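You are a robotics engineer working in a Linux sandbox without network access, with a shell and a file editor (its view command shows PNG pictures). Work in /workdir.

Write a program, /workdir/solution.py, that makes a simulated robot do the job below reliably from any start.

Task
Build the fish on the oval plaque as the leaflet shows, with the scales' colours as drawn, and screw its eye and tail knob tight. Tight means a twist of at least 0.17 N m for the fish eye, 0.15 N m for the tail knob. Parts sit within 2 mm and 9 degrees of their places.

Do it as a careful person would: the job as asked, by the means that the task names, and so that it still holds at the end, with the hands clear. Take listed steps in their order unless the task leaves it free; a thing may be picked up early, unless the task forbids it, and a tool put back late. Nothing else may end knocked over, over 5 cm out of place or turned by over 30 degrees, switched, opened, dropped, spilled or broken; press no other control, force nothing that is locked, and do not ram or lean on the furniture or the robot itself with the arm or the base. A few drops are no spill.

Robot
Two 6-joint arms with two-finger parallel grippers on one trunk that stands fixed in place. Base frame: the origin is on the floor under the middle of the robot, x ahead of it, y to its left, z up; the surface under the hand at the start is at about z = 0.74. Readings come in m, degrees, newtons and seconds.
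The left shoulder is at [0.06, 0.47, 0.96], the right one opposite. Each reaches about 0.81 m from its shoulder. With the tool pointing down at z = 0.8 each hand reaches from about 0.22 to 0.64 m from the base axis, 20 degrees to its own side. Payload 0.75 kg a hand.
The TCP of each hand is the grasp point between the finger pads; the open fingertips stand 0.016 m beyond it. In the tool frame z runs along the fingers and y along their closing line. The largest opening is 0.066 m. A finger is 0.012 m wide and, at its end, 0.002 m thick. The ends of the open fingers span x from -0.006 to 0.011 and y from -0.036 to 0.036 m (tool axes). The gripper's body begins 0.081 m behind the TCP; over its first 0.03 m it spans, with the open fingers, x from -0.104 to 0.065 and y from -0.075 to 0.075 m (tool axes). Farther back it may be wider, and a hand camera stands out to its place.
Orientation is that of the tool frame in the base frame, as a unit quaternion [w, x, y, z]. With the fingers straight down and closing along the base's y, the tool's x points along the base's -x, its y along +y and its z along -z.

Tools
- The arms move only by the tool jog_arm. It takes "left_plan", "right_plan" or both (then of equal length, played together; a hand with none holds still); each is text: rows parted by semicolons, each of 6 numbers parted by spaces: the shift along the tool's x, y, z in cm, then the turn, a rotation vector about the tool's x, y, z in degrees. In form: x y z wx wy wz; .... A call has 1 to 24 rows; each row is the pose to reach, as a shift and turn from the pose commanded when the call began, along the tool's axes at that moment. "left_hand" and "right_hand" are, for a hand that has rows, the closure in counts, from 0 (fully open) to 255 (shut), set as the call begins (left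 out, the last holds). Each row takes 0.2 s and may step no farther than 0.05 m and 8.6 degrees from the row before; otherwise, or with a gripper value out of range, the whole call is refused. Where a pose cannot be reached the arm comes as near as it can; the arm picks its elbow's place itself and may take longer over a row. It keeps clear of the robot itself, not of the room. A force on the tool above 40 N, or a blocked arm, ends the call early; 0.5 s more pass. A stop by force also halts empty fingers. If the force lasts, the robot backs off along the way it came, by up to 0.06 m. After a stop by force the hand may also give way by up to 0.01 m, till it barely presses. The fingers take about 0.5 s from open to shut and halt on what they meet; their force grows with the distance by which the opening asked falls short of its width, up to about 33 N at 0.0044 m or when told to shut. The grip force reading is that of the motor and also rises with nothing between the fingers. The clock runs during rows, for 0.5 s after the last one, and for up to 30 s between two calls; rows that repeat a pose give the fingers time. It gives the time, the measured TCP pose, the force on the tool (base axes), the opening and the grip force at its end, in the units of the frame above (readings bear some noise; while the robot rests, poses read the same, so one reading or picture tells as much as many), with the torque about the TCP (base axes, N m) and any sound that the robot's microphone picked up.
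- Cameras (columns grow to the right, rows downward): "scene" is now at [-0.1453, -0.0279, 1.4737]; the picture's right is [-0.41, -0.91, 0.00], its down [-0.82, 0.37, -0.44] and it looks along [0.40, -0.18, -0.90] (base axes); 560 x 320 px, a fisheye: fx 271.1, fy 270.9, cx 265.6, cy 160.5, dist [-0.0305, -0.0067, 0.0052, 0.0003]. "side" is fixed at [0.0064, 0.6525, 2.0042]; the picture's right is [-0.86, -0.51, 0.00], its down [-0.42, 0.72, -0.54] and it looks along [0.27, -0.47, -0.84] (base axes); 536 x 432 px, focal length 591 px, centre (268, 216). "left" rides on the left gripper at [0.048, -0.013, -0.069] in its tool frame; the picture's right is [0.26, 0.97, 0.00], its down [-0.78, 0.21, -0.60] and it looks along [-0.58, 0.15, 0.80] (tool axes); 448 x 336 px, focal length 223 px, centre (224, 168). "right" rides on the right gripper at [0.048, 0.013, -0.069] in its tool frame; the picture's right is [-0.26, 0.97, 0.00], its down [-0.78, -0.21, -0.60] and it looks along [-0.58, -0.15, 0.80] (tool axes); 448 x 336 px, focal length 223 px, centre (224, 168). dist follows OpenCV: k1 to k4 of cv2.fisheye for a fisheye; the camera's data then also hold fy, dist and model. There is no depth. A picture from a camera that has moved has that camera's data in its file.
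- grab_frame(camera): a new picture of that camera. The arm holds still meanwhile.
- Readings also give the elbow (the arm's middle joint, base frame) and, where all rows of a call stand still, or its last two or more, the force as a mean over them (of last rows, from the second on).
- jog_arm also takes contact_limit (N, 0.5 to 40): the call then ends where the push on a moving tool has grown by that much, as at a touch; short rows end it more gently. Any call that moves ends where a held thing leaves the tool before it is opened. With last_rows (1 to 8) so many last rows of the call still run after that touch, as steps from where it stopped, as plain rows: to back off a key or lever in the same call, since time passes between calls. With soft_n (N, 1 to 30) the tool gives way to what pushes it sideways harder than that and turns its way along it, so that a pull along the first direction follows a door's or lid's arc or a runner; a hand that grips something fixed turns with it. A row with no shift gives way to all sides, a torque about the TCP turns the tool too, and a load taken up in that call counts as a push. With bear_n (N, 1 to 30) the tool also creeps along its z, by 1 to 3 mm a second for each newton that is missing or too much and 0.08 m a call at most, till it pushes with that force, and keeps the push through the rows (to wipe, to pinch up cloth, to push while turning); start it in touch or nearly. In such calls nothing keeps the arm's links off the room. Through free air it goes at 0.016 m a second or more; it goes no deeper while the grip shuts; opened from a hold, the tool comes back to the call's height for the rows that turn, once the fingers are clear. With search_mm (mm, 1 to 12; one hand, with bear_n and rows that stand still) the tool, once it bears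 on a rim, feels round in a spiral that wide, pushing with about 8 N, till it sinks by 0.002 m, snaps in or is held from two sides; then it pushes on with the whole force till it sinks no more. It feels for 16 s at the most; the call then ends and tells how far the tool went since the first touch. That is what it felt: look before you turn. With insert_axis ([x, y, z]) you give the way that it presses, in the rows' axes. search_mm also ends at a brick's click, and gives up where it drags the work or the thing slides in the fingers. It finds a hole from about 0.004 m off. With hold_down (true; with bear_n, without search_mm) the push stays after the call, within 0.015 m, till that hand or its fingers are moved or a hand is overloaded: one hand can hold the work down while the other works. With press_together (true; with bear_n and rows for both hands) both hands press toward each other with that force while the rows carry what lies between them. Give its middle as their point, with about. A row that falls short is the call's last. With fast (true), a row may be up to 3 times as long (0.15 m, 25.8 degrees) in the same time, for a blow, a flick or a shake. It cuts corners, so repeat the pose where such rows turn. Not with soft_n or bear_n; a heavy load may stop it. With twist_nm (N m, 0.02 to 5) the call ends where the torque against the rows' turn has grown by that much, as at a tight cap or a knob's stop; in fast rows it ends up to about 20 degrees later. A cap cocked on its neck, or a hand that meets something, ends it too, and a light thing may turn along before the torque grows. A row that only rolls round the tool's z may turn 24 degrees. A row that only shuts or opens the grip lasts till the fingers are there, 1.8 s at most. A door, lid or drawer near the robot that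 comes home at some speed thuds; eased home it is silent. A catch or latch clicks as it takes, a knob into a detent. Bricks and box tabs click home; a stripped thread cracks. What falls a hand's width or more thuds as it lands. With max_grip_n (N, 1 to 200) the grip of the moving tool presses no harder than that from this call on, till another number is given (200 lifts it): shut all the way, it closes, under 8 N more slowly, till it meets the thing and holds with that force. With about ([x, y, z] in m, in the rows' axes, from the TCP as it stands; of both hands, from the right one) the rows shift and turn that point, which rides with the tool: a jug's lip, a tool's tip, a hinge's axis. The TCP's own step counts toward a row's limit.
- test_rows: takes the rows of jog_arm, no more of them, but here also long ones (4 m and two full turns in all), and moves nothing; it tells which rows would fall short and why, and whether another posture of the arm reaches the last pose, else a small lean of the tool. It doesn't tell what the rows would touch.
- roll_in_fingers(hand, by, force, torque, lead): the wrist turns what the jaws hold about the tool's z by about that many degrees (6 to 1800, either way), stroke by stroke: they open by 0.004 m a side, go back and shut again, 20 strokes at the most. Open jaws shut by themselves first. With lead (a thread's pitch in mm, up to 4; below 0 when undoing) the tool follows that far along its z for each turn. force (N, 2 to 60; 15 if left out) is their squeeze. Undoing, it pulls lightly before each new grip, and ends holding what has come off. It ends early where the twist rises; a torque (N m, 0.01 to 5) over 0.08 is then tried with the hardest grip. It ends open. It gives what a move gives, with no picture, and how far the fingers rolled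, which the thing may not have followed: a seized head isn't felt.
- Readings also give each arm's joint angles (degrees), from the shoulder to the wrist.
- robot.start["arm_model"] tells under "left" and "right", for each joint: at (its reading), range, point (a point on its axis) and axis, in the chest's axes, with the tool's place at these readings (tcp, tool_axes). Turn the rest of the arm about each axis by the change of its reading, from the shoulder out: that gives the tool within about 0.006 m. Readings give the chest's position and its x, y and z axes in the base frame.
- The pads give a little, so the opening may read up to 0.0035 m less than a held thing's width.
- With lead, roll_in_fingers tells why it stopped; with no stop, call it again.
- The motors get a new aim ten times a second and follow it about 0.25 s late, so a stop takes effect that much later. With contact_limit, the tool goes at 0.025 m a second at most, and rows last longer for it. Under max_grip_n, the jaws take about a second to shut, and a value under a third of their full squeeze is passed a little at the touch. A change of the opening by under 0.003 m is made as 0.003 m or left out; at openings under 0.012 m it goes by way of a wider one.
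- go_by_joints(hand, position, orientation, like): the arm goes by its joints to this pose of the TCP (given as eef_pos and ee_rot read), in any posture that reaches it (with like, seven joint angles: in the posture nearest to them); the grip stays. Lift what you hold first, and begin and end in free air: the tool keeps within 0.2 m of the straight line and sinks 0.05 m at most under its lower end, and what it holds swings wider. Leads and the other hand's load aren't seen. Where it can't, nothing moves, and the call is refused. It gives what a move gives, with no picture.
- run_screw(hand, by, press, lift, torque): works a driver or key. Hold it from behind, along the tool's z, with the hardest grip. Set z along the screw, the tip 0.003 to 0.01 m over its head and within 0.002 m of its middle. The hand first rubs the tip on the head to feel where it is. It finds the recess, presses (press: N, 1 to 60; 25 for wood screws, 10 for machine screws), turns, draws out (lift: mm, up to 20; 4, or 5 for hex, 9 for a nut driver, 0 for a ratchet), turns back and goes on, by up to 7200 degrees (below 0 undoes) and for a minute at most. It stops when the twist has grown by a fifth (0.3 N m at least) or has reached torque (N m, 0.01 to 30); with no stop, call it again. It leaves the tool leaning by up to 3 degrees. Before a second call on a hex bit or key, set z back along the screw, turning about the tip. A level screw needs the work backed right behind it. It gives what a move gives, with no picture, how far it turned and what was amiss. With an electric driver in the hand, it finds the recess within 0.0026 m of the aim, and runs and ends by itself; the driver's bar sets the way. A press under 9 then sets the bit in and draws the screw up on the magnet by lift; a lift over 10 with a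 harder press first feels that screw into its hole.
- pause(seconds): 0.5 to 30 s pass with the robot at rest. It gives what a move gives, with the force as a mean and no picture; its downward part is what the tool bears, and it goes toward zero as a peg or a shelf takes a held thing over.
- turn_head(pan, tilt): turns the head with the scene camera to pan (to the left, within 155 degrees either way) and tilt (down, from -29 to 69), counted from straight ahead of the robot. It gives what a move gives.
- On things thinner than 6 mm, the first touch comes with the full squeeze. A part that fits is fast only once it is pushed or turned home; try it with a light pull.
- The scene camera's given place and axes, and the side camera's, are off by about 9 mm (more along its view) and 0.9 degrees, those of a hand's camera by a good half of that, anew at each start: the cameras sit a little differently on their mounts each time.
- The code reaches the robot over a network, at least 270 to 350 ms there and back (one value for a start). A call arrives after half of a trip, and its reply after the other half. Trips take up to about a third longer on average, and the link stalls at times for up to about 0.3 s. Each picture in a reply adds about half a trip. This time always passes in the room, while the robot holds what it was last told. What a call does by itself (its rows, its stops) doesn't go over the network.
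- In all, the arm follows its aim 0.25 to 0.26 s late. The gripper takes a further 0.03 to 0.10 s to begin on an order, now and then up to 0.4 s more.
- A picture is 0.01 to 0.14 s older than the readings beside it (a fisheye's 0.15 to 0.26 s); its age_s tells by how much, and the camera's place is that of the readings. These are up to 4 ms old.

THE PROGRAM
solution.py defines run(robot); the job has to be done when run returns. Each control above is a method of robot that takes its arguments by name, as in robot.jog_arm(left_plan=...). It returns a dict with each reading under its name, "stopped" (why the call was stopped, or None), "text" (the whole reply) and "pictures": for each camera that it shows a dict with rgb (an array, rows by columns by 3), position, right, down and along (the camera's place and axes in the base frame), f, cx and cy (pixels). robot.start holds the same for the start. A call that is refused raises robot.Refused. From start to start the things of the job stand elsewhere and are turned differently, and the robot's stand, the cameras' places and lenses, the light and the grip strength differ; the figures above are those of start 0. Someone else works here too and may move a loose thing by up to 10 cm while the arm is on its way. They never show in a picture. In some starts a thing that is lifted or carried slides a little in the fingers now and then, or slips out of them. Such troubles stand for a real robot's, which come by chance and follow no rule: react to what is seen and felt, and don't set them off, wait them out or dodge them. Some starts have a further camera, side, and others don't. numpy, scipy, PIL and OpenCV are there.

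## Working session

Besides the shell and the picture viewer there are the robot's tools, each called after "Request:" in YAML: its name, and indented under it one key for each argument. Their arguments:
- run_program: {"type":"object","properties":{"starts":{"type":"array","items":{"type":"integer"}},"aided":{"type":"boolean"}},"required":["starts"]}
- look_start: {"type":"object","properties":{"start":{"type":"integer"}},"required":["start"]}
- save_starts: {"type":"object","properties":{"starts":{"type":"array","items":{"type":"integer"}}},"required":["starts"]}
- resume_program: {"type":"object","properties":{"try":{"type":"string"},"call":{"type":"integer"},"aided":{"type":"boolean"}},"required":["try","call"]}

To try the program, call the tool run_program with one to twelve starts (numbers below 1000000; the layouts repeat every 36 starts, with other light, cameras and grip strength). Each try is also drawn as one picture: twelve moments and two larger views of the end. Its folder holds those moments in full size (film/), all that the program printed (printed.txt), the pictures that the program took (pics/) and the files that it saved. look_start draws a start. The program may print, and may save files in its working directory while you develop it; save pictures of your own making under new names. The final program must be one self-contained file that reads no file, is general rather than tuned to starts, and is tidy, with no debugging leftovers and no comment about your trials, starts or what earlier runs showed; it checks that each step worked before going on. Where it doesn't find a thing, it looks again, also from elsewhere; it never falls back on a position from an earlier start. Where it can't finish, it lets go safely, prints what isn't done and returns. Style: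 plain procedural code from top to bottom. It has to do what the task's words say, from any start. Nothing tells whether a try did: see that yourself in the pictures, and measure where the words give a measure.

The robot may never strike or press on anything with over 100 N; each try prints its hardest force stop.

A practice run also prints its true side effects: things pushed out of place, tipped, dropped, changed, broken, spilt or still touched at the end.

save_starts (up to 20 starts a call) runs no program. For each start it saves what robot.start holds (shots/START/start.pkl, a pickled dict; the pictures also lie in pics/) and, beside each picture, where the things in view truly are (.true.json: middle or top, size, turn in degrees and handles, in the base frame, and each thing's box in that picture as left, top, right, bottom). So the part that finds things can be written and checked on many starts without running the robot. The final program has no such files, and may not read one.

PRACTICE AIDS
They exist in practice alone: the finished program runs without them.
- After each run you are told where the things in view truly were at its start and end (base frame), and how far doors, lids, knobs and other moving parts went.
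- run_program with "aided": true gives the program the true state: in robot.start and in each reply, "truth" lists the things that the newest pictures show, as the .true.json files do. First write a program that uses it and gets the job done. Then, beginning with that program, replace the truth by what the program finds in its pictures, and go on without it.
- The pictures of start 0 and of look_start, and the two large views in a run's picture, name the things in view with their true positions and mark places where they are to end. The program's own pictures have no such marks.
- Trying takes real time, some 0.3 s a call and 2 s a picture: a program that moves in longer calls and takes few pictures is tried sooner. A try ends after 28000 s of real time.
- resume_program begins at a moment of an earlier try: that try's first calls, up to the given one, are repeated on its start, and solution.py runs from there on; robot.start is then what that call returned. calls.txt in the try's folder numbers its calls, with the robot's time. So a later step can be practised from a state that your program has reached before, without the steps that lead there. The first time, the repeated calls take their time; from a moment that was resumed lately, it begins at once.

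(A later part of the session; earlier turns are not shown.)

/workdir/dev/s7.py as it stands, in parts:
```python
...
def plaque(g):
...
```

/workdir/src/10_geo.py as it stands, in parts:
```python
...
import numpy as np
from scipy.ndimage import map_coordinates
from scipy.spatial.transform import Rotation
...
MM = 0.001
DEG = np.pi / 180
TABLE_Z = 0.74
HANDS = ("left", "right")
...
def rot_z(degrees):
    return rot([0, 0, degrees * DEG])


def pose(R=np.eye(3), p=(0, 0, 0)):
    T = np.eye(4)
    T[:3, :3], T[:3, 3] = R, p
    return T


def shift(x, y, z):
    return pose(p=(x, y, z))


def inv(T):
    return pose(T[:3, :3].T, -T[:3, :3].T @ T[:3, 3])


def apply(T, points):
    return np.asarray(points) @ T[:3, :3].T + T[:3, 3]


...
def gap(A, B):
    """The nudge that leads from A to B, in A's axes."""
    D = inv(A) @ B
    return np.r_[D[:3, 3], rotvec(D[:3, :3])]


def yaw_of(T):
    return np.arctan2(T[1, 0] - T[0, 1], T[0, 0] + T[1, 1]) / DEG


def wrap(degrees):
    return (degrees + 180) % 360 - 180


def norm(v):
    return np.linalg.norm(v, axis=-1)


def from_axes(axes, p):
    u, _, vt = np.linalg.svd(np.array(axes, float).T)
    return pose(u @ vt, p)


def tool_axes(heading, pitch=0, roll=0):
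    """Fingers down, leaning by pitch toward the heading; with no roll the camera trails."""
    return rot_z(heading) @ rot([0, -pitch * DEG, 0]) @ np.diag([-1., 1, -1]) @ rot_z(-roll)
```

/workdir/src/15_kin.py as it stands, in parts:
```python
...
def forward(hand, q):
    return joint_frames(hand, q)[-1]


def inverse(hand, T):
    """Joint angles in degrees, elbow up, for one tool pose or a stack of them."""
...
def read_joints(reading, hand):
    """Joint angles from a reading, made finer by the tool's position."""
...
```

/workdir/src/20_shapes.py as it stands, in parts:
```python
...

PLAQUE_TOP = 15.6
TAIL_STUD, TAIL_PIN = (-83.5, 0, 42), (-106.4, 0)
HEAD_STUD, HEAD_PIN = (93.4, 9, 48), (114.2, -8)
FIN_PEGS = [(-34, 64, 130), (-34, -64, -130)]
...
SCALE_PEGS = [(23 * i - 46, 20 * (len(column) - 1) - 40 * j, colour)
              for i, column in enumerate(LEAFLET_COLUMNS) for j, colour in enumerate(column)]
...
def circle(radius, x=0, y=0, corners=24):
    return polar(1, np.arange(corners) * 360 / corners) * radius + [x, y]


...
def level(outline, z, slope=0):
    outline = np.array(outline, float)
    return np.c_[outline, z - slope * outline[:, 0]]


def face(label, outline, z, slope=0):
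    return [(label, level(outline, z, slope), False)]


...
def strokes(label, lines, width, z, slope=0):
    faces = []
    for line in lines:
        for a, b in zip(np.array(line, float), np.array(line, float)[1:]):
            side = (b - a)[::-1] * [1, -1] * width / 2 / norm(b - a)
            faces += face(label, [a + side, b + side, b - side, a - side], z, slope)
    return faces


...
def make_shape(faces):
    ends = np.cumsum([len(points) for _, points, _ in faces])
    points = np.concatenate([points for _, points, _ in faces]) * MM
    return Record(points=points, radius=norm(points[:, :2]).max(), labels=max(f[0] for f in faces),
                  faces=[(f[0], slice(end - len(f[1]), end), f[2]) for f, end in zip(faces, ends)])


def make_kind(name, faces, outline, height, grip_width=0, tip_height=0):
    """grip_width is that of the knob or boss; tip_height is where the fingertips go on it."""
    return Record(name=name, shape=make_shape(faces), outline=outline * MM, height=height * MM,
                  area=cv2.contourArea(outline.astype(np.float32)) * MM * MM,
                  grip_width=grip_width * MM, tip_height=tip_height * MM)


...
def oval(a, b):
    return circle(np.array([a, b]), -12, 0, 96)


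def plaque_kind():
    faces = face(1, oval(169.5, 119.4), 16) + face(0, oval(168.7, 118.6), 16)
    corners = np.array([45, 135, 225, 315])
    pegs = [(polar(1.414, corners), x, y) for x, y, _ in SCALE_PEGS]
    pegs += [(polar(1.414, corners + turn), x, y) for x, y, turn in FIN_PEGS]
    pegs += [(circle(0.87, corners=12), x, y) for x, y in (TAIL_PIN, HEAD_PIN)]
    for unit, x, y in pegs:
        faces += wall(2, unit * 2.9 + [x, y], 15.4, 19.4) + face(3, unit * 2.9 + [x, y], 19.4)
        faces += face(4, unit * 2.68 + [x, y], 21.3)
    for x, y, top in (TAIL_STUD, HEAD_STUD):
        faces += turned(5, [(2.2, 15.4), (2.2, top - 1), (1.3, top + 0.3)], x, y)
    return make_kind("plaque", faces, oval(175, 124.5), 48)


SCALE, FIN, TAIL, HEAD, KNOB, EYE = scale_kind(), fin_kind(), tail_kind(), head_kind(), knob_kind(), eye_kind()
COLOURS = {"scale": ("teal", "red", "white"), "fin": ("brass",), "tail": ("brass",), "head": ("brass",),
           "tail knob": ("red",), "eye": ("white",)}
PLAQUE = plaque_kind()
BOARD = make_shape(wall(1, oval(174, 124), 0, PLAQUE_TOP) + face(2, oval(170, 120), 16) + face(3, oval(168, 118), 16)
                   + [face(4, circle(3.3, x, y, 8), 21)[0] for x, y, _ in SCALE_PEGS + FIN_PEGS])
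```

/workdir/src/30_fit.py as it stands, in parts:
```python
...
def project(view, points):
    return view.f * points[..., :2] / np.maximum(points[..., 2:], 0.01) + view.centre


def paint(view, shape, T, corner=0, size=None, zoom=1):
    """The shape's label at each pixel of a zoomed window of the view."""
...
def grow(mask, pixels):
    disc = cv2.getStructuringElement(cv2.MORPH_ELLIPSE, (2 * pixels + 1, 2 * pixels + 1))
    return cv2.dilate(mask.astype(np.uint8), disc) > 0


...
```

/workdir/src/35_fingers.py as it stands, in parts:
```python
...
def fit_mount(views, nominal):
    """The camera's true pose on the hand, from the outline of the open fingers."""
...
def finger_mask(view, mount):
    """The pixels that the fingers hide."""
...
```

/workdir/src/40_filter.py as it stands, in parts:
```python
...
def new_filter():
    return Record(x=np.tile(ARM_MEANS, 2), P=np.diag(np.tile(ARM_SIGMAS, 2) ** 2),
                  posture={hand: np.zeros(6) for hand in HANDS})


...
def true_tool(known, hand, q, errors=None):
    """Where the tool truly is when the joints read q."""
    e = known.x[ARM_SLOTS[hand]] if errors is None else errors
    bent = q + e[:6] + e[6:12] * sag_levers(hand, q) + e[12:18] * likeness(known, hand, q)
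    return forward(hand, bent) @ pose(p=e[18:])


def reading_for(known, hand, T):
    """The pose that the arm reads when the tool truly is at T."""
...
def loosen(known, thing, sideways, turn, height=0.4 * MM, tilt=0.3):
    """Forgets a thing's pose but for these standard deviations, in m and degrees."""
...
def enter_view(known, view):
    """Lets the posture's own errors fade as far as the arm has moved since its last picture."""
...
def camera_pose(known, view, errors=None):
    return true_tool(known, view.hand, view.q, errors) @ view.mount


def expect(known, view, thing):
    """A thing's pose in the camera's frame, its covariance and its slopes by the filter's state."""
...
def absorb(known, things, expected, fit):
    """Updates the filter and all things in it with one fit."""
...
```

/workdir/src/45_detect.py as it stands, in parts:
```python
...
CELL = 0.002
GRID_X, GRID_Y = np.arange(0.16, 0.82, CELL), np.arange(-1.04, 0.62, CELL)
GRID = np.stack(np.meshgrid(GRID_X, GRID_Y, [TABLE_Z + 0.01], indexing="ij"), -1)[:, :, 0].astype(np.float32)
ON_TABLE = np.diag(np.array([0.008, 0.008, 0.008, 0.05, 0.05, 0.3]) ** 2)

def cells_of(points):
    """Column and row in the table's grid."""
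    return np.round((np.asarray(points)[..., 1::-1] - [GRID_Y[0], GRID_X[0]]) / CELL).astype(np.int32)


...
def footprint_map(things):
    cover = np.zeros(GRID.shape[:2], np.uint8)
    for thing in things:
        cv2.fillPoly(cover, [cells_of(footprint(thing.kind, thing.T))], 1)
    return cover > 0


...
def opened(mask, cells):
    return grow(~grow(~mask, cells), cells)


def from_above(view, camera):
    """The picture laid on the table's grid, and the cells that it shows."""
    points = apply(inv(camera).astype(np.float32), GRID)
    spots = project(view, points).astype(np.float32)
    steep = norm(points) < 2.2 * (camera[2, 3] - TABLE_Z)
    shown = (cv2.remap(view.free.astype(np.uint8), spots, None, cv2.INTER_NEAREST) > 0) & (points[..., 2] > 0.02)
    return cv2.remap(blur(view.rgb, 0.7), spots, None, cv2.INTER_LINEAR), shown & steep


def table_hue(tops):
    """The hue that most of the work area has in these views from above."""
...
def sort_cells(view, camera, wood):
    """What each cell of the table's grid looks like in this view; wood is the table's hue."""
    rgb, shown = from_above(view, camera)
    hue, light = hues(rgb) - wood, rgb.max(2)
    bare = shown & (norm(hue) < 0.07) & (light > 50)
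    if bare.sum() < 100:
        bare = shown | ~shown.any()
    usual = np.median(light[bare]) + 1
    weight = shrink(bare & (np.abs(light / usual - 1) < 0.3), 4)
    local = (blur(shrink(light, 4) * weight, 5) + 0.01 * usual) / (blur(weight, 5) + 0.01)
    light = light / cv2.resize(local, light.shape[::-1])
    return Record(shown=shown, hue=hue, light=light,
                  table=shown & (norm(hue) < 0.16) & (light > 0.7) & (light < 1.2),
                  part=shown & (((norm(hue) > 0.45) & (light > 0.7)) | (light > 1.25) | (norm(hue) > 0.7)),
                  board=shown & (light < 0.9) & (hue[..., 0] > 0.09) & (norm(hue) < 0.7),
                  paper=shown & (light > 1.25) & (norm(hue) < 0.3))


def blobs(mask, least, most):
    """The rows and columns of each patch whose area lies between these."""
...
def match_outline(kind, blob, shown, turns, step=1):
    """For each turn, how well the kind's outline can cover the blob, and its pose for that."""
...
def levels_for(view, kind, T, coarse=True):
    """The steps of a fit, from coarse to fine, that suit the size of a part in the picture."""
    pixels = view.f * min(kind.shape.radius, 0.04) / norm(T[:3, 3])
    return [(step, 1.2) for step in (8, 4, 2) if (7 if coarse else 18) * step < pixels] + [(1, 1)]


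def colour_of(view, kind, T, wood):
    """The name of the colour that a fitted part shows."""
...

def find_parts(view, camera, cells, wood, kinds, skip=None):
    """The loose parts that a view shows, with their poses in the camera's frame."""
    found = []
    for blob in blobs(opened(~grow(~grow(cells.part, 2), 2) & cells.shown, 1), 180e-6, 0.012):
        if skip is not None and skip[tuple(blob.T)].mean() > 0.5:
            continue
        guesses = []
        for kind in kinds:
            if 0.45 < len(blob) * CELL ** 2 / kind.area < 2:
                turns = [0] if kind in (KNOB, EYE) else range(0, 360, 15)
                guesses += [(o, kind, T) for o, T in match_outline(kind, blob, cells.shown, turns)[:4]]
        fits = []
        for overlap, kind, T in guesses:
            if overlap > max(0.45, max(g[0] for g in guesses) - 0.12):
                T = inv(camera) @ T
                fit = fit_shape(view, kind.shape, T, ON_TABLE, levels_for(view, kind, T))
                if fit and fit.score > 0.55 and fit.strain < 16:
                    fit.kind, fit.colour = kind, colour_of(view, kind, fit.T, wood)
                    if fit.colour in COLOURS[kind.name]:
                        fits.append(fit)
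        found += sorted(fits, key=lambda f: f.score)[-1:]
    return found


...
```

View /workdir/v/a.png

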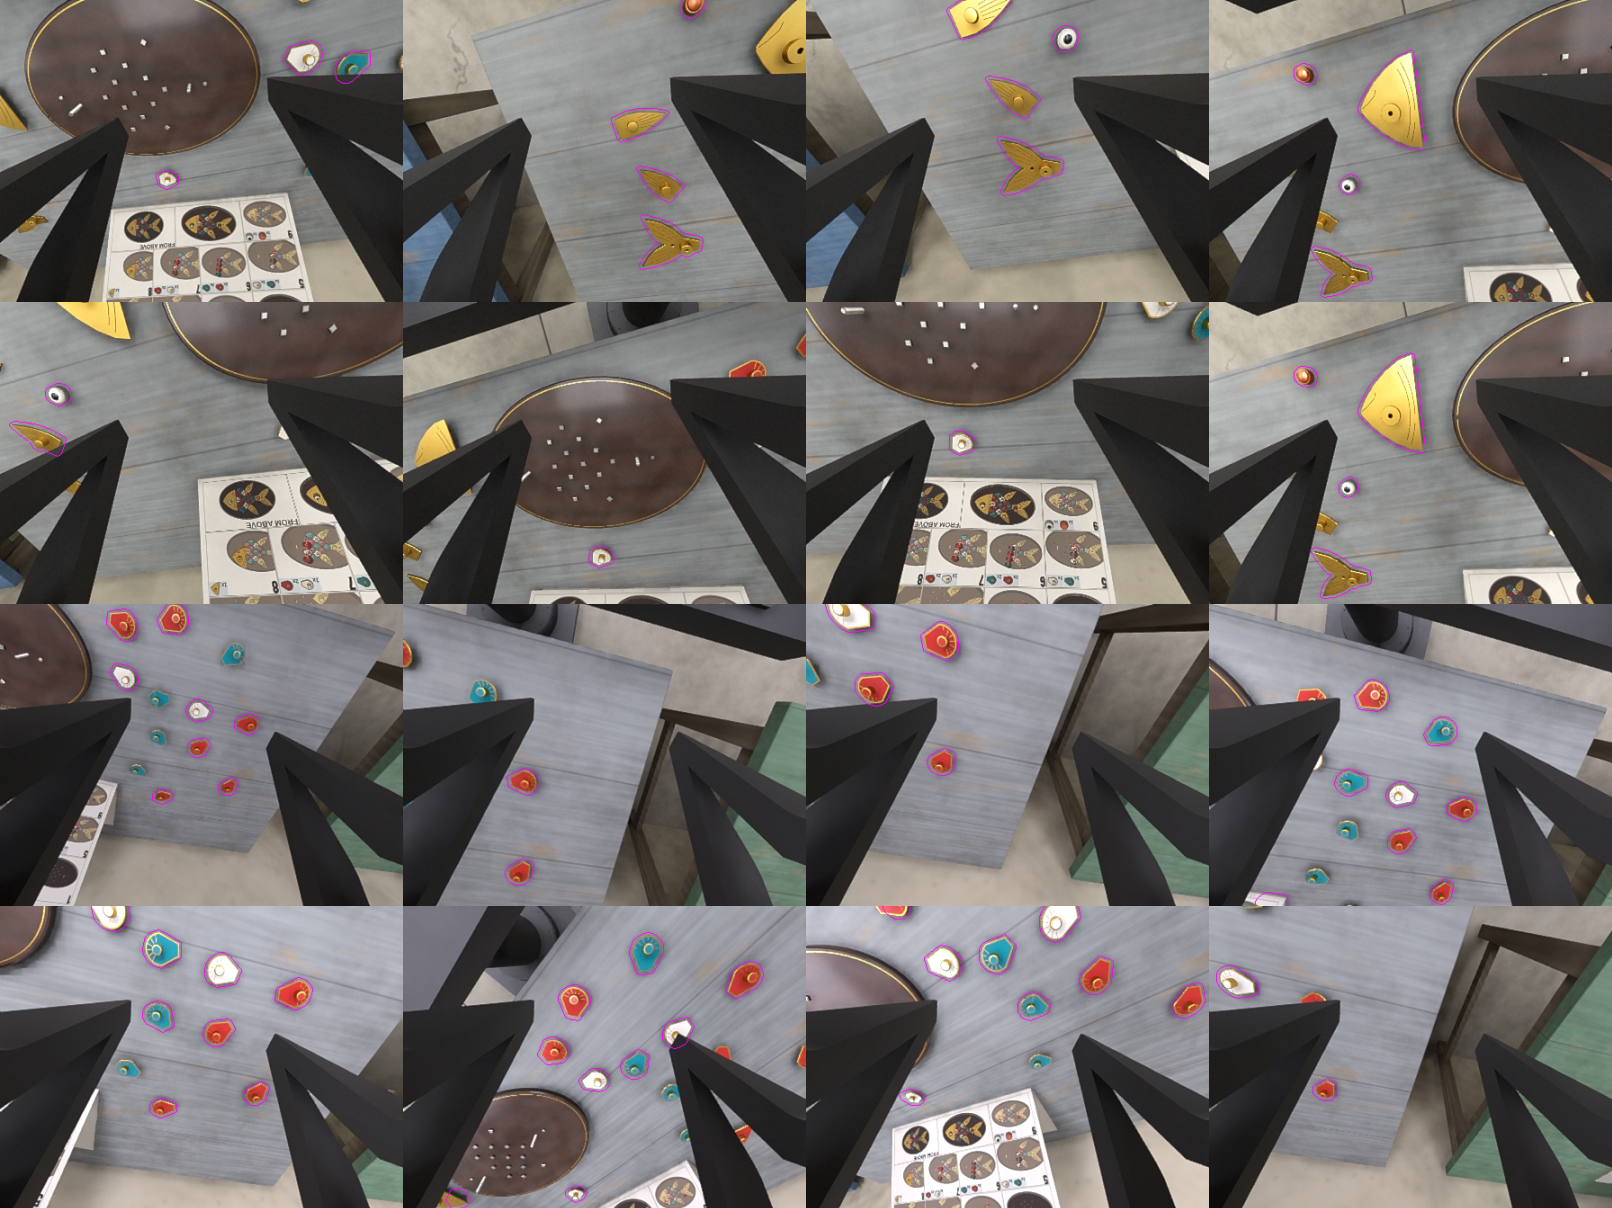

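```bash
cd /workdir; python3 - <<'E'
s=open('src/45_detect.py').read()
s=s.replace("""part=shown & (((norm(hue) > 0.45) & (light > 0.7)) | (light > 1.25) | (norm(hue) > 0.7)),""","""part=shown & ((norm(hue) > np.where(light > 0.7, 0.4, 0.7)) | (light > 1.25) | (hue[..., 0] < -0.2)),""")
a=s.index('def find_parts'); 
s=s[:a]+'''def share_shown(view, kind, T):
    spots = np.round(project(view, apply(T, level(kind.outline, kind.tip_height)))).astype(int)
    inside = (spots >= 0).all(1) & (spots < view.free.shape[::-1]).all(1)
    return view.free[spots[inside, 1], spots[inside, 0]].sum() / len(spots)


def find_parts(view, camera, cells, wood, kinds, skip):
    """The loose parts that a view shows outside the cells to skip, posed in the camera's frame."""
    found = []
    for blob in blobs(opened(closed(cells.part & ~skip, 2) & cells.shown, 1), 180e-6, 0.012):
        guesses = []
        for kind in kinds:
            if 0.45 < len(blob) * CELL ** 2 / kind.area < 2:
                turns = [0] if kind in (KNOB, EYE) else range(0, 360, 15)
                guesses += [(o, kind, inv(camera) @ T) for o, T in match_outline(kind, blob, cells.shown, turns)[:4]]
        fits = []
        for overlap, kind, T in guesses:
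            if overlap > max(0.45, max(g[0] for g in guesses) - 0.12):
                fit = fit_shape(view, kind.shape, T, ON_TABLE, levels_for(view, kind, T))
                if fit and fit.strain < 16:
                    fit.kind, fit.colour = kind, colour_of(view, kind, fit.T, wood)
                    if fit.score > LEAST_SCORES.get((kind.name, fit.colour), 1):
                        fits.append(fit)
        best = max(fits, key=lambda f: f.score, default=None)
        if best and share_shown(view, best.kind, best.T) > (0.6 if best.colour == "brass" else 0.85):
            found.append(best)
    return found


def find_plaque(view, camera, cells):
    """The plaque's fit in a view that shows most of it, else None."""
    fits = []
    for blob in blobs(opened(closed(opened(cells.board, 2), 6), 10), 0.02, 0.1):
        filled = cv2.fillConvexPoly(np.zeros(cells.shown.shape, np.uint8), cv2.convexHull(blob[:, ::-1].copy()), 1)
        overlap, T = match_outline(PLAQUE, np.argwhere((filled > 0) & cells.shown), cells.shown, range(0, 360, 10), 4)[0]
        rough = overlap > 0.6 and fit_shape(view, BOARD, inv(camera) @ T, 4 * ON_TABLE, [(8, 1.5), (4, 1.5), (2, 1.5)])
        for turn in (0, 180) if rough else ():
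            T = rough.T @ shift(*OVAL_MIDDLE) @ pose(rot_z(turn)) @ shift(*-OVAL_MIDDLE)
            fit = fit_shape(view, PLAQUE.shape, T, ON_TABLE, [(2, 2), (2, 1.2), (1, 1)])
            pegs = fit and fit_shape(view, PEGS, fit.T, ON_TABLE / 1000, [(1, 1.2)])
            if pegs and min(fit.score, pegs.score) > 0.55:
                fits.append(fit)
    return max(fits, key=lambda f: f.score, default=None)


'''
s=s.replace('''def from_above(''','''def closed(mask, cells):
    return ~grow(~grow(mask, cells), cells)


def from_above(''')
s=s.replace('''

def cells_of''','''LEAST_SCORES = {("scale", "teal"): 0.66, ("scale", "red"): 0.68, ("scale", "white"): 0.8, ("fin", "brass"): 0.6,
                ("tail", "brass"): 0.6, ("head", "brass"): 0.6, ("tail knob", "red"): 0.5, ("eye", "white"): 0.75}


def cells_of''',1)
open('src/45_detect.py','w').write(s)
s=open('src/20_shapes.py').read()
a=s.index('COLOURS = {'); b=s.index('PLAQUE = plaque_kind()')
s=s[:a]+s[b:]
s=s.replace('''def plaque_kind():
    faces = face(1, oval(169.5, 119.4), 16) + face(0, oval(168.7, 118.6), 16)
''','''def peg_faces():
    faces = []
''').replace('''    return make_kind("plaque", faces, oval(175, 124.5), 48)''','''    return faces''')
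s=s.replace('PLAQUE = plaque_kind()','''PLAQUE = make_kind("plaque", face(1, oval(169.5, 119.4), 16) + face(0, oval(168.7, 118.6), 16) + peg_faces(),
                   oval(175, 124.5), 48)
PEGS = make_shape(peg_faces())''')
s=s.replace('''face(3, oval(168, 118), 16)
                   + [face(4, circle(3.3, x, y, 8), 21)[0] for x, y, _ in SCALE_PEGS + FIN_PEGS])''','face(3, oval(168, 118), 16))')
s=s.replace('PLAQUE_TOP = 15.6\n','PLAQUE_TOP = 15.6\nOVAL_MIDDLE = np.array([-12, 0, 0]) * MM\n').replace("-12, 0, 96","OVAL_MIDDLE[0] / MM, 0, 96")
open('src/20_shapes.py','w').write(s)
E
cat > src/50_move.py <<'E'
# ---------------------------------------------------------------- moving and looking

OPEN = 0.066
TRAVEL_Z = TABLE_Z + 0.115
PARKS = {"left": pose(tool_axes(0), [0.36, 0.47, 0.9]), "right": pose(tool_axes(0), [0.36, -0.47, 0.9])}


def ask(job, control, **arguments):
    reply = getattr(job.robot, control)(**arguments)
    if "time" in reply:
        job.reading = reply
    return reply


def read_pose(job, arm):
    return forward(arm.hand, read_joints(job.reading, arm.hand))


def tool_pose(job, arm):
    return true_tool(job.known, arm.hand, read_joints(job.reading, arm.hand))


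def opening(job, arm):
    return job.reading[arm.hand + "_width"]


def raised(T, height):
    return shift(0, 0, height) @ T


def at_height(T, z):
    return raised(T, z - T[2, 3])


def swing(job, arm, command):
    """Goes by the joints to a commanded pose in free air; False if the robot finds no way."""
    x, y, z, w = Rotation.from_matrix(command[:3, :3]).as_quat()
    like = np.insert(inverse(arm.hand, command) * JOINT_SIGNS[arm.hand], 2, 0)
    try:
        ask(job, "go_by_joints", hand=arm.hand, position=command[:3, 3].tolist(),
            orientation=[float(v) for v in (w, x, y, z)], like=like.tolist())
    except job.robot.Refused:
        return False
    arm.command = command
    return True


def line_to(arm, start, end, stride=0.035):
    """Poses along a straight line; the tool turns as it would if each joint went straight."""
    a, b = inverse(arm.hand, start), inverse(arm.hand, end)
    turn = sum(norm(gap(forward(arm.hand, a + (b - a) * i / 8), forward(arm.hand, a + (b - a) * (i + 1) / 8))[3:])
               for i in range(8))
    count = int(max(norm(end[:3, 3] - start[:3, 3]) / stride, turn / (7 * DEG))) + 1
    return [pose(forward(arm.hand, a + (b - a) * share)[:3, :3], start[:3, 3] + (end[:3, 3] - start[:3, 3]) * share)
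            for share in np.arange(1, count + 1) / count]


def jog(job, arm, commands, width=None, **options):
    """Plays commanded poses; False if the robot stopped on the way."""
    if width is not None:
        options[arm.hand + "_hand"] = int(np.clip(round(255 * (1 - width / OPEN)), 0, 255))
    for first in range(0, len(commands), 24):
        batch = commands[first:first + 24]
        rows = [gap(arm.command, T) * np.repeat([100, 1 / DEG], 3) for T in batch]
        plan = "; ".join(" ".join(f"{value:.4f}" for value in row) for row in rows)
        if ask(job, "jog_arm", **{arm.hand + "_plan": plan}, **options)["stopped"]:
            arm.command = read_pose(job, arm)
            return False
        arm.command = batch[-1]
    return True


def set_fingers(job, arm, width, **options):
    jog(job, arm, [arm.command] * 2, width, **options)


def rise(job, arm, z=TRAVEL_Z, stride=0.02):
    if arm.command[2, 3] < z - MM:
        jog(job, arm, line_to(arm, arm.command, at_height(arm.command, z), stride))


def travel(job, arm, T, width=None, z=TRAVEL_Z):
    """Up, across and down till the tool truly is at T. The joints rest best after a way down."""
    end = reading_for(job.known, arm.hand, T)
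    rise(job, arm, z)
    over = at_height(end, max(z, end[2, 3] + 0.028))
    return jog(job, arm, line_to(arm, arm.command, over) + [over] + line_to(arm, over, end, 0.015), width)


def steer(job, arm, T, width=None, stride=0.006):
    """A short move to the true pose T that allows for how far the joints now trail their command."""
    trail = inverse(arm.hand, arm.command) - read_joints(job.reading, arm.hand)
    end = forward(arm.hand, inverse(arm.hand, reading_for(job.known, arm.hand, T)) + trail)
    return jog(job, arm, line_to(arm, arm.command, end, stride), width)


def make_room(job, arm):
    """Parks the other arm."""
    other = job.arms["left" if arm.hand == "right" else "right"]
    if norm(other.command[:3, 3] - PARKS[other.hand][:3, 3]) > 0.01:
        rise(job, other)
        jog(job, other, line_to(other, other.command, PARKS[other.hand], 0.045))
        swing(job, other, PARKS[other.hand])


def look(job, arm):
    """A new picture of a hand's camera."""
    picture = ask(job, "grab_frame", camera=arm.hand)["pictures"][arm.hand]
    view = Record(rgb=picture["rgb"].astype(np.float32), f=picture["f"], softness=0.6, hand=arm.hand,
                  centre=np.array([picture["cx"], picture["cy"]]) - 0.5, width=opening(job, arm), mount=arm.mount,
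                  q=inverse(arm.hand, stated_camera(picture) @ inv(arm.stated_mount)))
    view.free = ~finger_mask(view, arm.mount)
    enter_view(job.known, view)
    return view


def stated_camera(picture):
    return from_axes([picture["right"], picture["down"], picture["along"]], picture["position"])


def aimed_at(arm, point, axes, distance):
    """The tool pose with these axes from which a point shows above the fingers."""
    return pose(axes, point - axes @ apply(arm.mount, np.array([0, -0.36, 0.93]) * distance))


E
cat > src/55_survey.py <<'E'
# ---------------------------------------------------------------- surveying the table

LOOSE_KINDS = [SCALE, FIN, TAIL, HEAD, KNOB, EYE]
STATIONS = {"right": [(0.35, -0.12), (0.36, -0.42), (0.35, -0.72)], "left": [(0.35, 0.06), (0.36, 0.28)]}


def new_job(robot):
    job = Record(robot=robot, reading=robot.start, known=new_filter(), arms={}, things=[], plaque=None,
                 table=np.zeros(GRID.shape[:2], bool), paper=np.zeros(GRID.shape[:2], bool))
    for hand in HANDS:
        tool = forward(hand, read_joints(robot.start, hand))
        mount = inv(tool) @ stated_camera(robot.start["pictures"][hand])
        job.arms[hand] = Record(hand=hand, command=tool, stated_mount=mount, mount=mount, wood=None)
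    return job


def add_thing(job, kind, colour, T):
    thing = Record(kind=kind, colour=colour, T=flat(T), slots=None, fitted=False, sightings=0, misses=0)
    loosen(job.known, thing, 0.03, 15)
    job.things.append(thing)
    return thing


def flat(T):
    return pose(rot_z(yaw_of(T)), [T[0, 3], T[1, 3], TABLE_Z])


def name_of(thing):
    return f"{thing.colour} scale" if thing.kind is SCALE else thing.kind.name


def sweep(job, arm, aside=0.0, heading=0):
    """Pictures of this arm's side of the table."""
    views = []
    for i, (x, y) in enumerate(STATIONS[arm.hand]):
        for ahead, pitch in ((-0.05, -22), (0.03, -6), (0.1, 10))[::-1 if i % 2 else 1]:
            if swing(job, arm, pose(tool_axes(heading, pitch), [x + ahead, y + aside, 1.02])):
                views.append(look(job, arm))
    swing(job, arm, PARKS[arm.hand])
    return views


def hidden_by(job, view, things):
    camera = inv(camera_pose(job.known, view))
    hidden = np.zeros(view.free.shape, bool)
    for thing in things:
        hidden |= paint(view, thing.kind.shape, camera @ thing.T) > 0
    return grow(hidden, 5)


def track_plaque(job, view, start=None, free=None):
    """Refines the plaque's pose, and with it the arm's; False if the view doesn't confirm it."""
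    expected = expect(job.known, view, job.plaque)
    free = (view.free if free is None else free) & ~hidden_by(job, view, [t for t in job.things if t.fitted])
    fit = fit_shape(view, PLAQUE.shape, expected.T, expected.spread, [(4, 1.2), (2, 1.2), (1, 1)], start, free)
    if not fit or fit.score < 0.5 or fit.strain > 40:
        return False
    absorb(job.known, job.things, expected, fit)
    return True


def track_part(job, view, thing, start=None):
    """Refines a part's pose; False if the view doesn't confirm it."""
    expected = expect(job.known, view, thing)
    fit = fit_shape(view, thing.kind.shape, expected.T, expected.spread,
                    levels_for(view, thing.kind, expected.T, start is None), start)
    if not fit or fit.score < LEAST_SCORES[thing.kind.name, thing.colour] - 0.1 or fit.strain > 30:
        return False
    fit.information /= 4
    absorb(job.known, job.things, expected, fit)
    return True


def same_thing(job, view, thing, fit):
    if thing.kind is not fit.kind or thing.colour != fit.colour or thing.fitted:
        return False
    expected = expect(job.known, view, thing)
    return norm(gap(expected.T, fit.T)[:2]) < min(0.045, 0.018 + 3 * np.sqrt(expected.spread[:2, :2].trace()))


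def take_stock(job, view, kinds=LOOSE_KINDS):
    """Enters what a view shows of table, leaflet and parts; returns the parts that are new."""
    camera, wood = camera_pose(job.known, view), job.arms[view.hand].wood
    cells = sort_cells(view, camera, wood)
    new = []
    for fit in sorted(find_parts(view, camera, cells, wood, kinds, footprint_map([job.plaque])), key=lambda f: -f.score):
        thing = next((t for t in job.things if same_thing(job, view, t, fit)), None)
        if thing is None:
            thing = add_thing(job, fit.kind, fit.colour, camera_pose(job.known, view) @ fit.T)
            new.append(thing)
        thing.sightings += track_part(job, view, thing, fit.T)
    return new


def chart(job, views):
    """Marks where these views show bare table and where paper."""
    for view in views:
        cells = sort_cells(view, camera_pose(job.known, view), job.arms[view.hand].wood)
        job.table |= opened(closed(cells.table, 2), 4)
        job.paper |= cells.paper & ~grow(footprint_map(job.things), 8)


def locate_plaque(job, views):
    """Finds the plaque in one of the views and measures it, and the right arm, from all round."""
    arm = job.arms["right"]
    for view in views:
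        camera = camera_pose(job.known, view)
        fit = find_plaque(view, camera, sort_cells(view, camera, arm.wood))
        if fit:
            break
    else:
        return False
    job.plaque = job.plaque or add_thing(job, PLAQUE, "brown", camera @ fit.T)
    job.plaque.T = flat(camera @ fit.T)
    loosen(job.known, job.plaque, 0.03, 10, tilt=0.1)
    enter_view(job.known, view)
    track_plaque(job, view, fit.T)
    middle, heading = apply(job.plaque.T, [0, 0, 0.02]), yaw_of(job.plaque.T) + 180
    for turn, pitch, distance in ((-130, 0, 0.22), (-70, -10, 0.25), (60, 0, 0.22), (0, -15, 0.24), (0, 0, 0.19)):
        if swing(job, arm, reading_for(job.known, "right", aimed_at(arm, middle, tool_axes(heading + turn, pitch), distance))):
            job.known.P[ARM_SLOTS["right"][:6], ARM_SLOTS["right"][:6]] += 0.1 ** 2
            track_plaque(job, look(job, arm))
    return True


def survey(job):
    """Measures both cameras' mounts and finds plaque, leaflet and parts; False without the plaque."""
    for hand in sorted(HANDS, key=lambda h: -abs(job.arms[h].command[1, 3])):
        swing(job, job.arms[hand], at_height(PARKS[hand], 1.0))
    views = {}
    for hand, arm in job.arms.items():
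        if opening(job, arm) < OPEN - 2 * MM:
            set_fingers(job, arm, OPEN)
        views[hand] = sweep(job, arm)
        arm.mount = fit_mount(views[hand], arm.stated_mount)
        for view in views[hand]:
            view.mount, view.free = arm.mount, ~finger_mask(view, arm.mount)
        arm.wood = table_hue([from_above(view, camera_pose(job.known, view)) for view in views[hand]])
    if not (locate_plaque(job, views["right"]) or locate_plaque(job, sweep(job, job.arms["right"], 0.12, 20))):
        return False
    for view in views["right"] + views["left"]:
        enter_view(job.known, view)
        take_stock(job, view)
    chart(job, views["right"] + views["left"])
    return True


E
cat > src/60_plan.py <<'E'
# ---------------------------------------------------------------- choosing hand, grasp and relay spot

HEADINGS = np.arange(0, 360, 15)
PITCHES = np.array([-24, -12, 0, 8, 16, 24, 32, 40, 48])
GRASP_AXES = np.array([[tool_axes(heading, pitch) for pitch in PITCHES] for heading in HEADINGS])
PAD_X, TIP_Z = 3.4 * MM, 16.1 * MM
HAND_POINTS = np.array([[x, y * side, z] for side in (1, -1) for x, y, z in (
    (20, 60, -25), (-25, 60, -25), (25, 75, -50), (-30, 75, -50), (75, 35, -60), (65, 75, -81), (-40, 75, -81),
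    (-104, 40, -81), (-104, 40, -115), (80, 75, -130), (-60, 75, -180))]) * MM
SPOTS = GRID[25:-60:10, 50:-50:10].reshape(-1, 3).astype(float) * [1, 1, 0] + [0, 0, TABLE_Z]
RELAY_COST = 4


def leaflet_front(job):
    """For each column of the table's grid, the x at which the leaflet's foot stands."""
    front = np.full(len(GRID_Y), 9.0)
    for blob in blobs(closed(job.paper & (GRID[..., 0] > 0.5) & ~opened(job.table, 6), 3), 0.004, 1):
        np.minimum.at(front, blob[:, 1], GRID_X[blob[:, 0]])
    return minimum_filter1d(median_filter(front, 21), 15)


def grasp_poses(kind):
    """The tool's pose in a part's frame for each heading and pitch."""
    pad = [0 if kind in (KNOB, EYE) else PAD_X, 0, TIP_Z]
    grasps = np.tile(np.eye(4), GRASP_AXES.shape[:2] + (1, 1))
    grasps[..., :3, :3] = GRASP_AXES
    grasps[..., :3, 3] = -GRASP_AXES @ pad
    grasps[..., 2, 3] += kind.tip_height + 4 * MM * np.abs(np.sin(PITCHES * DEG))
    return grasps


def effort(job, hand, tools):
    """How awkward each tool pose is for an arm; infinite where it can't or mustn't go."""
    q = inverse(hand, tools)
    points = tools[..., :3, :3] @ HAND_POINTS.T + tools[..., :3, 3:]
    x, y, z = points[..., 0, :], points[..., 1, :], points[..., 2, :]
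    columns = np.clip((y - GRID_Y[0]) / CELL, 0, len(GRID_Y) - 1).astype(int)
    to_leaflet = (job.leaflet[columns] + 0.24 * (z - TABLE_Z) - x).min(-1)
    to_base = np.maximum(x - 0.172, z - 0.827).min(-1)
    margins = [(q[..., 2] - 33) / 25, (172 - q[..., 2]) / 8, (120 - np.abs(q[..., 3])) / 70, (q[..., 4] - 12) / 15,
               (118 - q[..., 4]) / 10, (163 - np.abs(q[..., 5])) / 20, (to_leaflet - 0.006) / 0.025, (to_base - 0.008) / 0.025]
    cost = sum(np.where(m < 0, np.inf, 3 * np.clip(1 - m, 0, 1) ** 2) for m in margins)
    return cost + np.arccos(np.clip(-tools[..., 2, 2], -1, 1)) / (25 * DEG)


def spot_efforts(job):
    """For each hand, the effort of each grasp at each spot of the table."""
    tools = np.tile(grasp_poses(SCALE), (len(SPOTS), 1, 1, 1, 1))
    tools[..., :3, 3] += SPOTS[:, None, None]
    return {hand: np.array([effort(job, hand, part) for part in tools], np.float32) for hand in HANDS}


def room_at_spots(job, part):
    """How much bare table there would be round the part at each spot."""
    others = footprint_map([thing for thing in job.things if thing is not part])
    bare = closed(job.table | grow(footprint_map(job.things), 6), 6) & ~others
    column, row = cells_of(SPOTS).T
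    return cv2.distanceTransform(np.pad(bare, 1).astype(np.uint8), cv2.DIST_L2, 5)[row + 1, column + 1] * CELL \
        - max(part.kind.shape.radius, 0.025)


def fitting_efforts(job, part, seat):
    """The effort of setting the part on its seat with each grasp."""
    cost = effort(job, "right", job.plaque.T @ seat @ grasp_poses(part.kind)) + np.abs(PITCHES) / 12
    if part.kind in (KNOB, EYE):
        return np.where(PITCHES == 0, cost.min(0, keepdims=True), np.inf) + 0 * HEADINGS[:, None]
    trailing = {"scale": 180, "fin": 0, "tail": 180, "head": 0}[part.kind.name]
    return cost + 1.5 * (1 - np.cos((HEADINGS - trailing) * DEG))[:, None]


def plan_move(job, part, seat):
    """The next move of a part toward its seat: hand, grasp and, if it has to be set down on the way, where."""
    room = room_at_spots(job, part)
    usable = np.flatnonzero(room > 0.008)
    goal = (job.plaque.T @ seat)[:3, 3]
    detour = norm(SPOTS[usable] - part.T[:3, 3]) + norm(SPOTS[usable] - goal)
    stop = RELAY_COST + 2 * detour + 2 * np.clip(1 - room[usable] / 0.03, 0, 1)
    onward = {"left": np.full(GRASP_AXES.shape[:2], np.inf), "right": fitting_efforts(job, part, seat)}
    relays = {hand: np.full(GRASP_AXES.shape[:2] + (2,), -1) for hand in HANDS}
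    efforts = {hand: job.spot_efforts[hand][usable] for hand in HANDS}
    for _ in range(3 if len(usable) else 0):
        for turn in range(len(HEADINGS)):
            there = {hand: np.roll(efforts[hand], -turn, 1) for hand in HANDS}
            rest = stop + np.min([(there[hand] + onward[hand]).min((1, 2)) for hand in HANDS], 0)
            for hand in HANDS:
                total = there[hand] + rest[:, None, None]
                better = total.min(0) < onward[hand]
                onward[hand] = np.minimum(onward[hand], total.min(0))
                relays[hand][better] = np.c_[usable[total.argmin(0)[better]], np.full(better.sum(), turn)]
    grasps, plans = grasp_poses(part.kind), []
    for hand in HANDS:
        total = effort(job, hand, part.T @ grasps) + onward[hand]
        best = np.unravel_index(total.argmin(), total.shape)
        spot, turn = relays[hand][best]
        plans.append(Record(cost=total[best], arm=job.arms[hand], grasp=grasps[best],
                            relay=pose(rot_z(HEADINGS[turn]), SPOTS[spot]) if spot >= 0 else None))
    return min(plans, key=lambda plan: plan.cost)


E
sed -i 's/^from scipy.ndimage import map_coordinates/from scipy.ndimage import map_coordinates, median_filter, minimum_filter1d/' src/10_geo.py
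cat > dev/wrap.py <<'E'

# ---- development logging
import pickle as _pk, time as _tm, traceback as _tb, copy as _cp
np.set_printoptions(suppress=True, linewidth=200, precision=2)
U = np.array([1e3, 1e3, 1e3, 1 / DEG, 1 / DEG, 1 / DEG])
_F = open('log.bin', 'wb'); _N = [0]; _TR = [None]; _D = open('dbg.txt', 'w')
def dbg(*a): print(_N[0], *a, file=_D, flush=True)
def rec(**k): _pk.dump(dict(k, n=_N[0]), _F); _F.flush()
_ask = ask
def ask(job, control, **arguments):
    _N[0] += 1
    try: r = _ask(job, control, **arguments)
    except job.robot.Refused as e:
        dbg('REFUSED', control, e, arguments); raise
    if r.get('truth'): _TR[0] = r['truth']
    if r['stopped']: dbg('STOPPED', control, r['stopped'])
    rec(what='call', name=control, k=arguments, r={k: v for k, v in r.items() if k != 'pictures'}, before={h: a.command for h, a in job.arms.items()})
    return r
_look = look
def look(job, arm):
    v = _look(job, arm); v.n = _N[0]
    rec(what='view', view=dict(vars(v), rgb=v.rgb.astype('u1'), free=None), C=camera_pose(job.known, v))
    return v
_fit = fit_shape
def fit_shape(view, shape, T0, spread, levels, start=None, free=None):
    f = _fit(view, shape, T0, spread, levels, start, free)
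    who = _tb.extract_stack(limit=2)[0].name
    if who not in ('find_parts', 'find_plaque'):
        name = [k.name for k in LOOSE_KINDS + [PLAQUE] if k.shape is shape]
        rec(what='fit', who=who, view=view.n, kind=name and name[0], T0=T0, spread=spread, fit=f and dict(vars(f)))
        dbg('  fit', who, view.n, name and name[0], f and '%.2f strain %.1f x %s' % (f.score, f.strain, f.x * U))
    return f
def snapshot(job, name):
    _pk.dump(dict(known=job.known, arms=job.arms, table=job.table, paper=job.paper, things=[dict(vars(t), kind=t.kind.name) for t in job.things]), open(name, 'wb'))
def truth_of(job, part, T=None):
    if not _TR[0]: return None
    T = part.T if T is None else T
    off = {'scale': -5.3, 'fin': -13.7, 'tail': 25, 'plaque': 12}.get(part.kind.name, 0)
    c = [t for t in _TR[0] if part.kind.name in t['name'] and (part.kind is not SCALE or part.colour in t['name'])]
    t = min(c, key=lambda t: norm(np.array(t['centre'][:2]) - T[:2, 3]), default=None)
    if t is None or norm(np.array(t['centre'][:2]) - T[:2, 3]) > .04: return None
    return (pose(rot_z(t['yaw']), t['centre'][:2] + [t['foot_top_z'][0]]) @ shift(off * MM, 0, 0))[:3, 3] * 1e3, t['yaw'], t['tilt'], t['foot_top_z']
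_run = run
def run(robot):
    t = _tm.time()
    try: _run(robot)
    finally: print('real %.0f s, cpu %.0f s' % (_tm.time() - t, _tm.process_time()))
E
cat > dev/x1.py <<'E'
def in_hand(job, arm, view, part, held, loose=1.0):
    R = np.kron(np.eye(2), held[:3, :3].T)
    J = np.eye(6); J[:3, 3:] = np.cross(np.eye(3), [0, 0, part.kind.tip_height])
    spread = J @ R @ np.diag(np.array([.002, .001, .002, 3 * DEG, 6 * DEG, 6 * DEG]) ** 2) @ R.T @ J.T
    fit = fit_shape(view, part.kind.shape, inv(arm.mount) @ held, spread, [(4, 1.2), (2, 1.2), (1, 1)])
    dbg('   sd', np.sqrt(np.diag(np.linalg.inv(fit.information + np.linalg.inv(spread)))) * U)
    return arm.mount @ fit.T

def run(robot):
    job = new_job(robot)
    survey(job)
    job.leaflet = leaflet_front(job); job.spot_efforts = spot_efforts(job)
    snapshot(job, 'survey.pkl')
    for t in job.things: dbg(name_of(t), t.sightings, t.T[:3, 3] * 1e3, round(yaw_of(t.T)))
    dbg(job.known.x[:6], job.known.x[21:27])
    z = PLAQUE_TOP * MM
    steps = [(FIN, 'brass', pose(rot_z(a), [x * MM, y * MM, z]), .006) for x, y, a in FIN_PEGS] + [(TAIL, 'brass', shift(TAIL_STUD[0] * MM, 0, z), .027)]
    steps += [(SCALE, c, shift(x * MM, y * MM, z), .006) for x, y, c in SCALE_PEGS[:3]]
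    for kind, colour, seat, entry in steps:
        c = [t for t in job.things if t.kind is kind and t.colour == colour and not t.fitted and t.sightings > 0]
        part = min(c, key=lambda t: norm(t.T[:3, 3] - [.3, 0, .74]))
        for hop in range(3):
            plan = plan_move(job, part, seat); arm = plan.arm
            dbg('=====', name_of(part), part.T[:2, 3], arm.hand, plan.cost, 'q', inverse(arm.hand, part.T @ plan.grasp), plan.relay is not None and plan.relay[:2, 3])
            if not np.isfinite(plan.cost): break
            make_room(job, arm)
            travel(job, arm, raised(part.T @ plan.grasp, .04), OPEN)
            loosen(job.known, part, .004, 5)
            if not track_part(job, look(job, arm), part): dbg('LOST'); break
            dbg('truth', truth_of(job, part), part.T[:3, 3] * 1e3)
            for h in (.015, 0):
                steer(job, arm, raised(part.T @ plan.grasp, h), kind.grip_width + .018)
                dbg('err', gap(raised(part.T @ plan.grasp, h), tool_pose(job, arm)) * U)
            look(job, arm)
            set_fingers(job, arm, 0)
            held = inv(tool_pose(job, arm)) @ part.T
            dbg('grip', opening(job, arm), job.reading[arm.hand + '_gripper_force'])
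            held = in_hand(job, arm, look(job, arm), part, held)
            rise(job, arm)
            held = in_hand(job, arm, look(job, arm), part, held)
            dbg('lifted', opening(job, arm), truth_of(job, part), (tool_pose(job, arm) @ held)[:3, 3] * 1e3)
            goal = lambda: job.plaque.T @ seat if plan.relay is None else plan.relay
            e = entry if plan.relay is None else 0
            travel(job, arm, raised(goal(), e + .022) @ inv(held))
            for h in (e + .01, e + .003, 0.0, -.004) if e else (.008, -.001):
                v = look(job, arm); held = in_hand(job, arm, v, part, held)
                if e: track_plaque(job, v, free=v.free & ~grow(paint(v, kind.shape, inv(arm.mount) @ held), 6))
                dbg('off', gap(goal(), tool_pose(job, arm) @ held) * U, truth_of(job, part, goal()))
                steer(job, arm, raised(goal(), h) @ inv(held), stride=.003)
                dbg('to %.0f' % (h * 1e3), gap(goal(), tool_pose(job, arm) @ held) * U, job.reading[arm.hand + '_wrist_force'])
            held = in_hand(job, arm, look(job, arm), part, held)
            dbg('off', gap(goal(), tool_pose(job, arm) @ held) * U, truth_of(job, part, goal()))
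            set_fingers(job, arm, kind.grip_width + .01)
            rise(job, arm)
            part.T = goal(); part.fitted = plan.relay is None; loosen(job.known, part, .003, 5, .003, 4)
            v = look(job, arm)
            if e: track_plaque(job, v)
            track_part(job, v, part)
            dbg('RESULT', gap(goal(), part.T) * U, truth_of(job, part), truth_of(job, job.plaque))
            if part.fitted: break
E
cat > mk.sh <<'E'
#!/bin/bash
# usage: mk.sh [experiment]
cd /workdir
(echo "import os; os.environ['OPENBLAS_NUM_THREADS']='1'"; cat src/*.py $1 dev/wrap.py) > solution.py
python3 -m py_compile solution.py
E
chmod +x mk.sh; ./mk.sh dev/x1.py; df -h /workdir | tail -1; du -sh runs
```

```text
/dev/vda        252G  2.1G   80G   3% /
469M	runs
```

Request:
run_program:
  starts: [1,13]
  aided: true

```text
start 1: the program ran to its end; ended at 223 s after 145 calls; force stops 2, the hardest at 49 N; side effects: none; picture: runs/010_start1/film.png
truly, at the start (base frame, m): oval plaque middle [0.375, -0.248, 0.764], turned -90.0 degrees; fish tail middle [0.531, -0.577, 0.748], turned 68.0 degrees; fish fin middle [0.519, -0.732, 0.749], turned 41.0 degrees; fish fin middle [0.409, -0.743, 0.749], turned 25.0 degrees; teal fish scale middle [0.492, 0.259, 0.75], turned 64.0 degrees; red fish scale middle [0.415, 0.272, 0.75], turned 160.0 degrees; red fish scale middle [0.334, 0.104, 0.75], turned 89.0 degrees; white fish scale middle [0.4, -0.024, 0.751], turned -92.0 degrees; teal fish scale middle [0.469, 0.023, 0.751], turned -41.0 degrees; white fish scale middle [0.265, 0.05, 0.75], turned 168.0 degrees; teal fish scale middle [0.471, 0.114, 0.75], turned -74.0 degrees; red fish scale middle [0.334, 0.226, 0.75], turned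 -138.0 degrees; red fish scale middle [0.242, 0.123, 0.75], turned -18.0 degrees; teal fish scale middle [0.55, 0.086, 0.75], turned 81.0 degrees; red fish scale middle [0.334, 0.026, 0.751], turned -63.0 degrees; white fish scale middle [0.398, 0.137, 0.75], turned -110.0 degrees
truly, at the end (base frame, m): oval plaque middle [0.375, -0.248, 0.764], turned -90.0 degrees; fish tail middle [0.375, -0.152, 0.764], turned -90.0 degrees; fish fin middle [0.519, -0.732, 0.749], turned 41.0 degrees; fish fin middle [0.409, -0.743, 0.749], turned 25.0 degrees; teal fish scale middle [0.492, 0.259, 0.75], turned 64.0 degrees; red fish scale middle [0.415, 0.272, 0.75], turned 160.0 degrees; red fish scale middle [0.334, 0.104, 0.75], turned 89.0 degrees; white fish scale middle [0.4, -0.024, 0.751], turned -92.0 degrees; teal fish scale middle [0.469, 0.023, 0.751], turned -41.0 degrees; white fish scale middle [0.265, 0.05, 0.75], turned 168.0 degrees; teal fish scale middle [0.391, 0.045, 0.751], turned 91.0 degrees; red fish scale middle [0.334, 0.226, 0.75], turned -138.0 degrees; red fish scale middle [0.242, 0.123, 0.75], turned -18.0 degrees; teal fish scale middle [0.55, 0.086, 0.75], turned 81.0 degrees; red fish scale middle [0.395, -0.239, 0.766], turned -87.0 degrees; white fish scale middle [0.398, 0.137, 0.75], turned -110.0 degrees
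real 288 s, cpu 24 s

start 13: the program ran to its end; ended at 166 s after 101 calls; force stops 0; side effects: none; picture: runs/010_start13/film.png
truly, at the start (base frame, m): oval plaque middle [0.388, -0.27, 0.764], turned -86.0 degrees; fish tail middle [0.465, -0.525, 0.748], turned -90.0 degrees; fish fin middle [0.412, -0.781, 0.749], turned 43.0 degrees; fish fin middle [0.413, -0.671, 0.749], turned 85.0 degrees; teal fish scale middle [0.317, 0.109, 0.75], turned 102.0 degrees; red fish scale middle [0.52, 0.036, 0.75], turned 9.0 degrees; red fish scale middle [0.236, 0.138, 0.751], turned -130.0 degrees; white fish scale middle [0.219, 0.231, 0.75], turned -8.0 degrees; teal fish scale middle [0.483, 0.267, 0.75], turned -167.0 degrees; white fish scale middle [0.346, -0.037, 0.75], turned 48.0 degrees; teal fish scale middle [0.516, 0.101, 0.75], turned -108.0 degrees; red fish scale middle [0.211, 0.053, 0.751], turned -70.0 degrees; red fish scale middle [0.415, 0.175, 0.751], turned -52.0 degrees; teal fish scale middle [0.51, -0.033, 0.75], turned -31.0 degrees; red fish scale middle [0.437, 0.099, 0.75], turned 175.0 degrees; white fish scale middle [0.343, 0.188, 0.75], turned 108.0 degrees
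truly, at the end (base frame, m): oval plaque middle [0.388, -0.269, 0.764], turned -86.0 degrees; fish tail middle [0.382, -0.174, 0.764], turned -84.0 degrees; fish fin middle [0.412, -0.781, 0.749], turned 43.0 degrees; fish fin middle [0.413, -0.671, 0.749], turned 85.0 degrees; teal fish scale middle [0.317, 0.109, 0.75], turned 102.0 degrees; red fish scale middle [0.52, 0.036, 0.75], turned 9.0 degrees; red fish scale middle [0.236, 0.138, 0.751], turned -130.0 degrees; white fish scale middle [0.219, 0.231, 0.75], turned -8.0 degrees; teal fish scale middle [0.483, 0.267, 0.75], turned -167.0 degrees; white fish scale middle [0.346, -0.037, 0.75], turned 48.0 degrees; teal fish scale middle [0.516, 0.101, 0.75], turned -108.0 degrees; red fish scale middle [0.211, 0.053, 0.751], turned -70.0 degrees; red fish scale middle [0.415, 0.175, 0.751], turned -52.0 degrees; teal fish scale middle [0.51, -0.033, 0.75], turned -31.0 degrees; red fish scale middle [0.437, 0.099, 0.75], turned 175.0 degrees; white fish scale middle [0.343, 0.188, 0.75], turned 108.0 degrees
real 224 s, cpu 24 s
```

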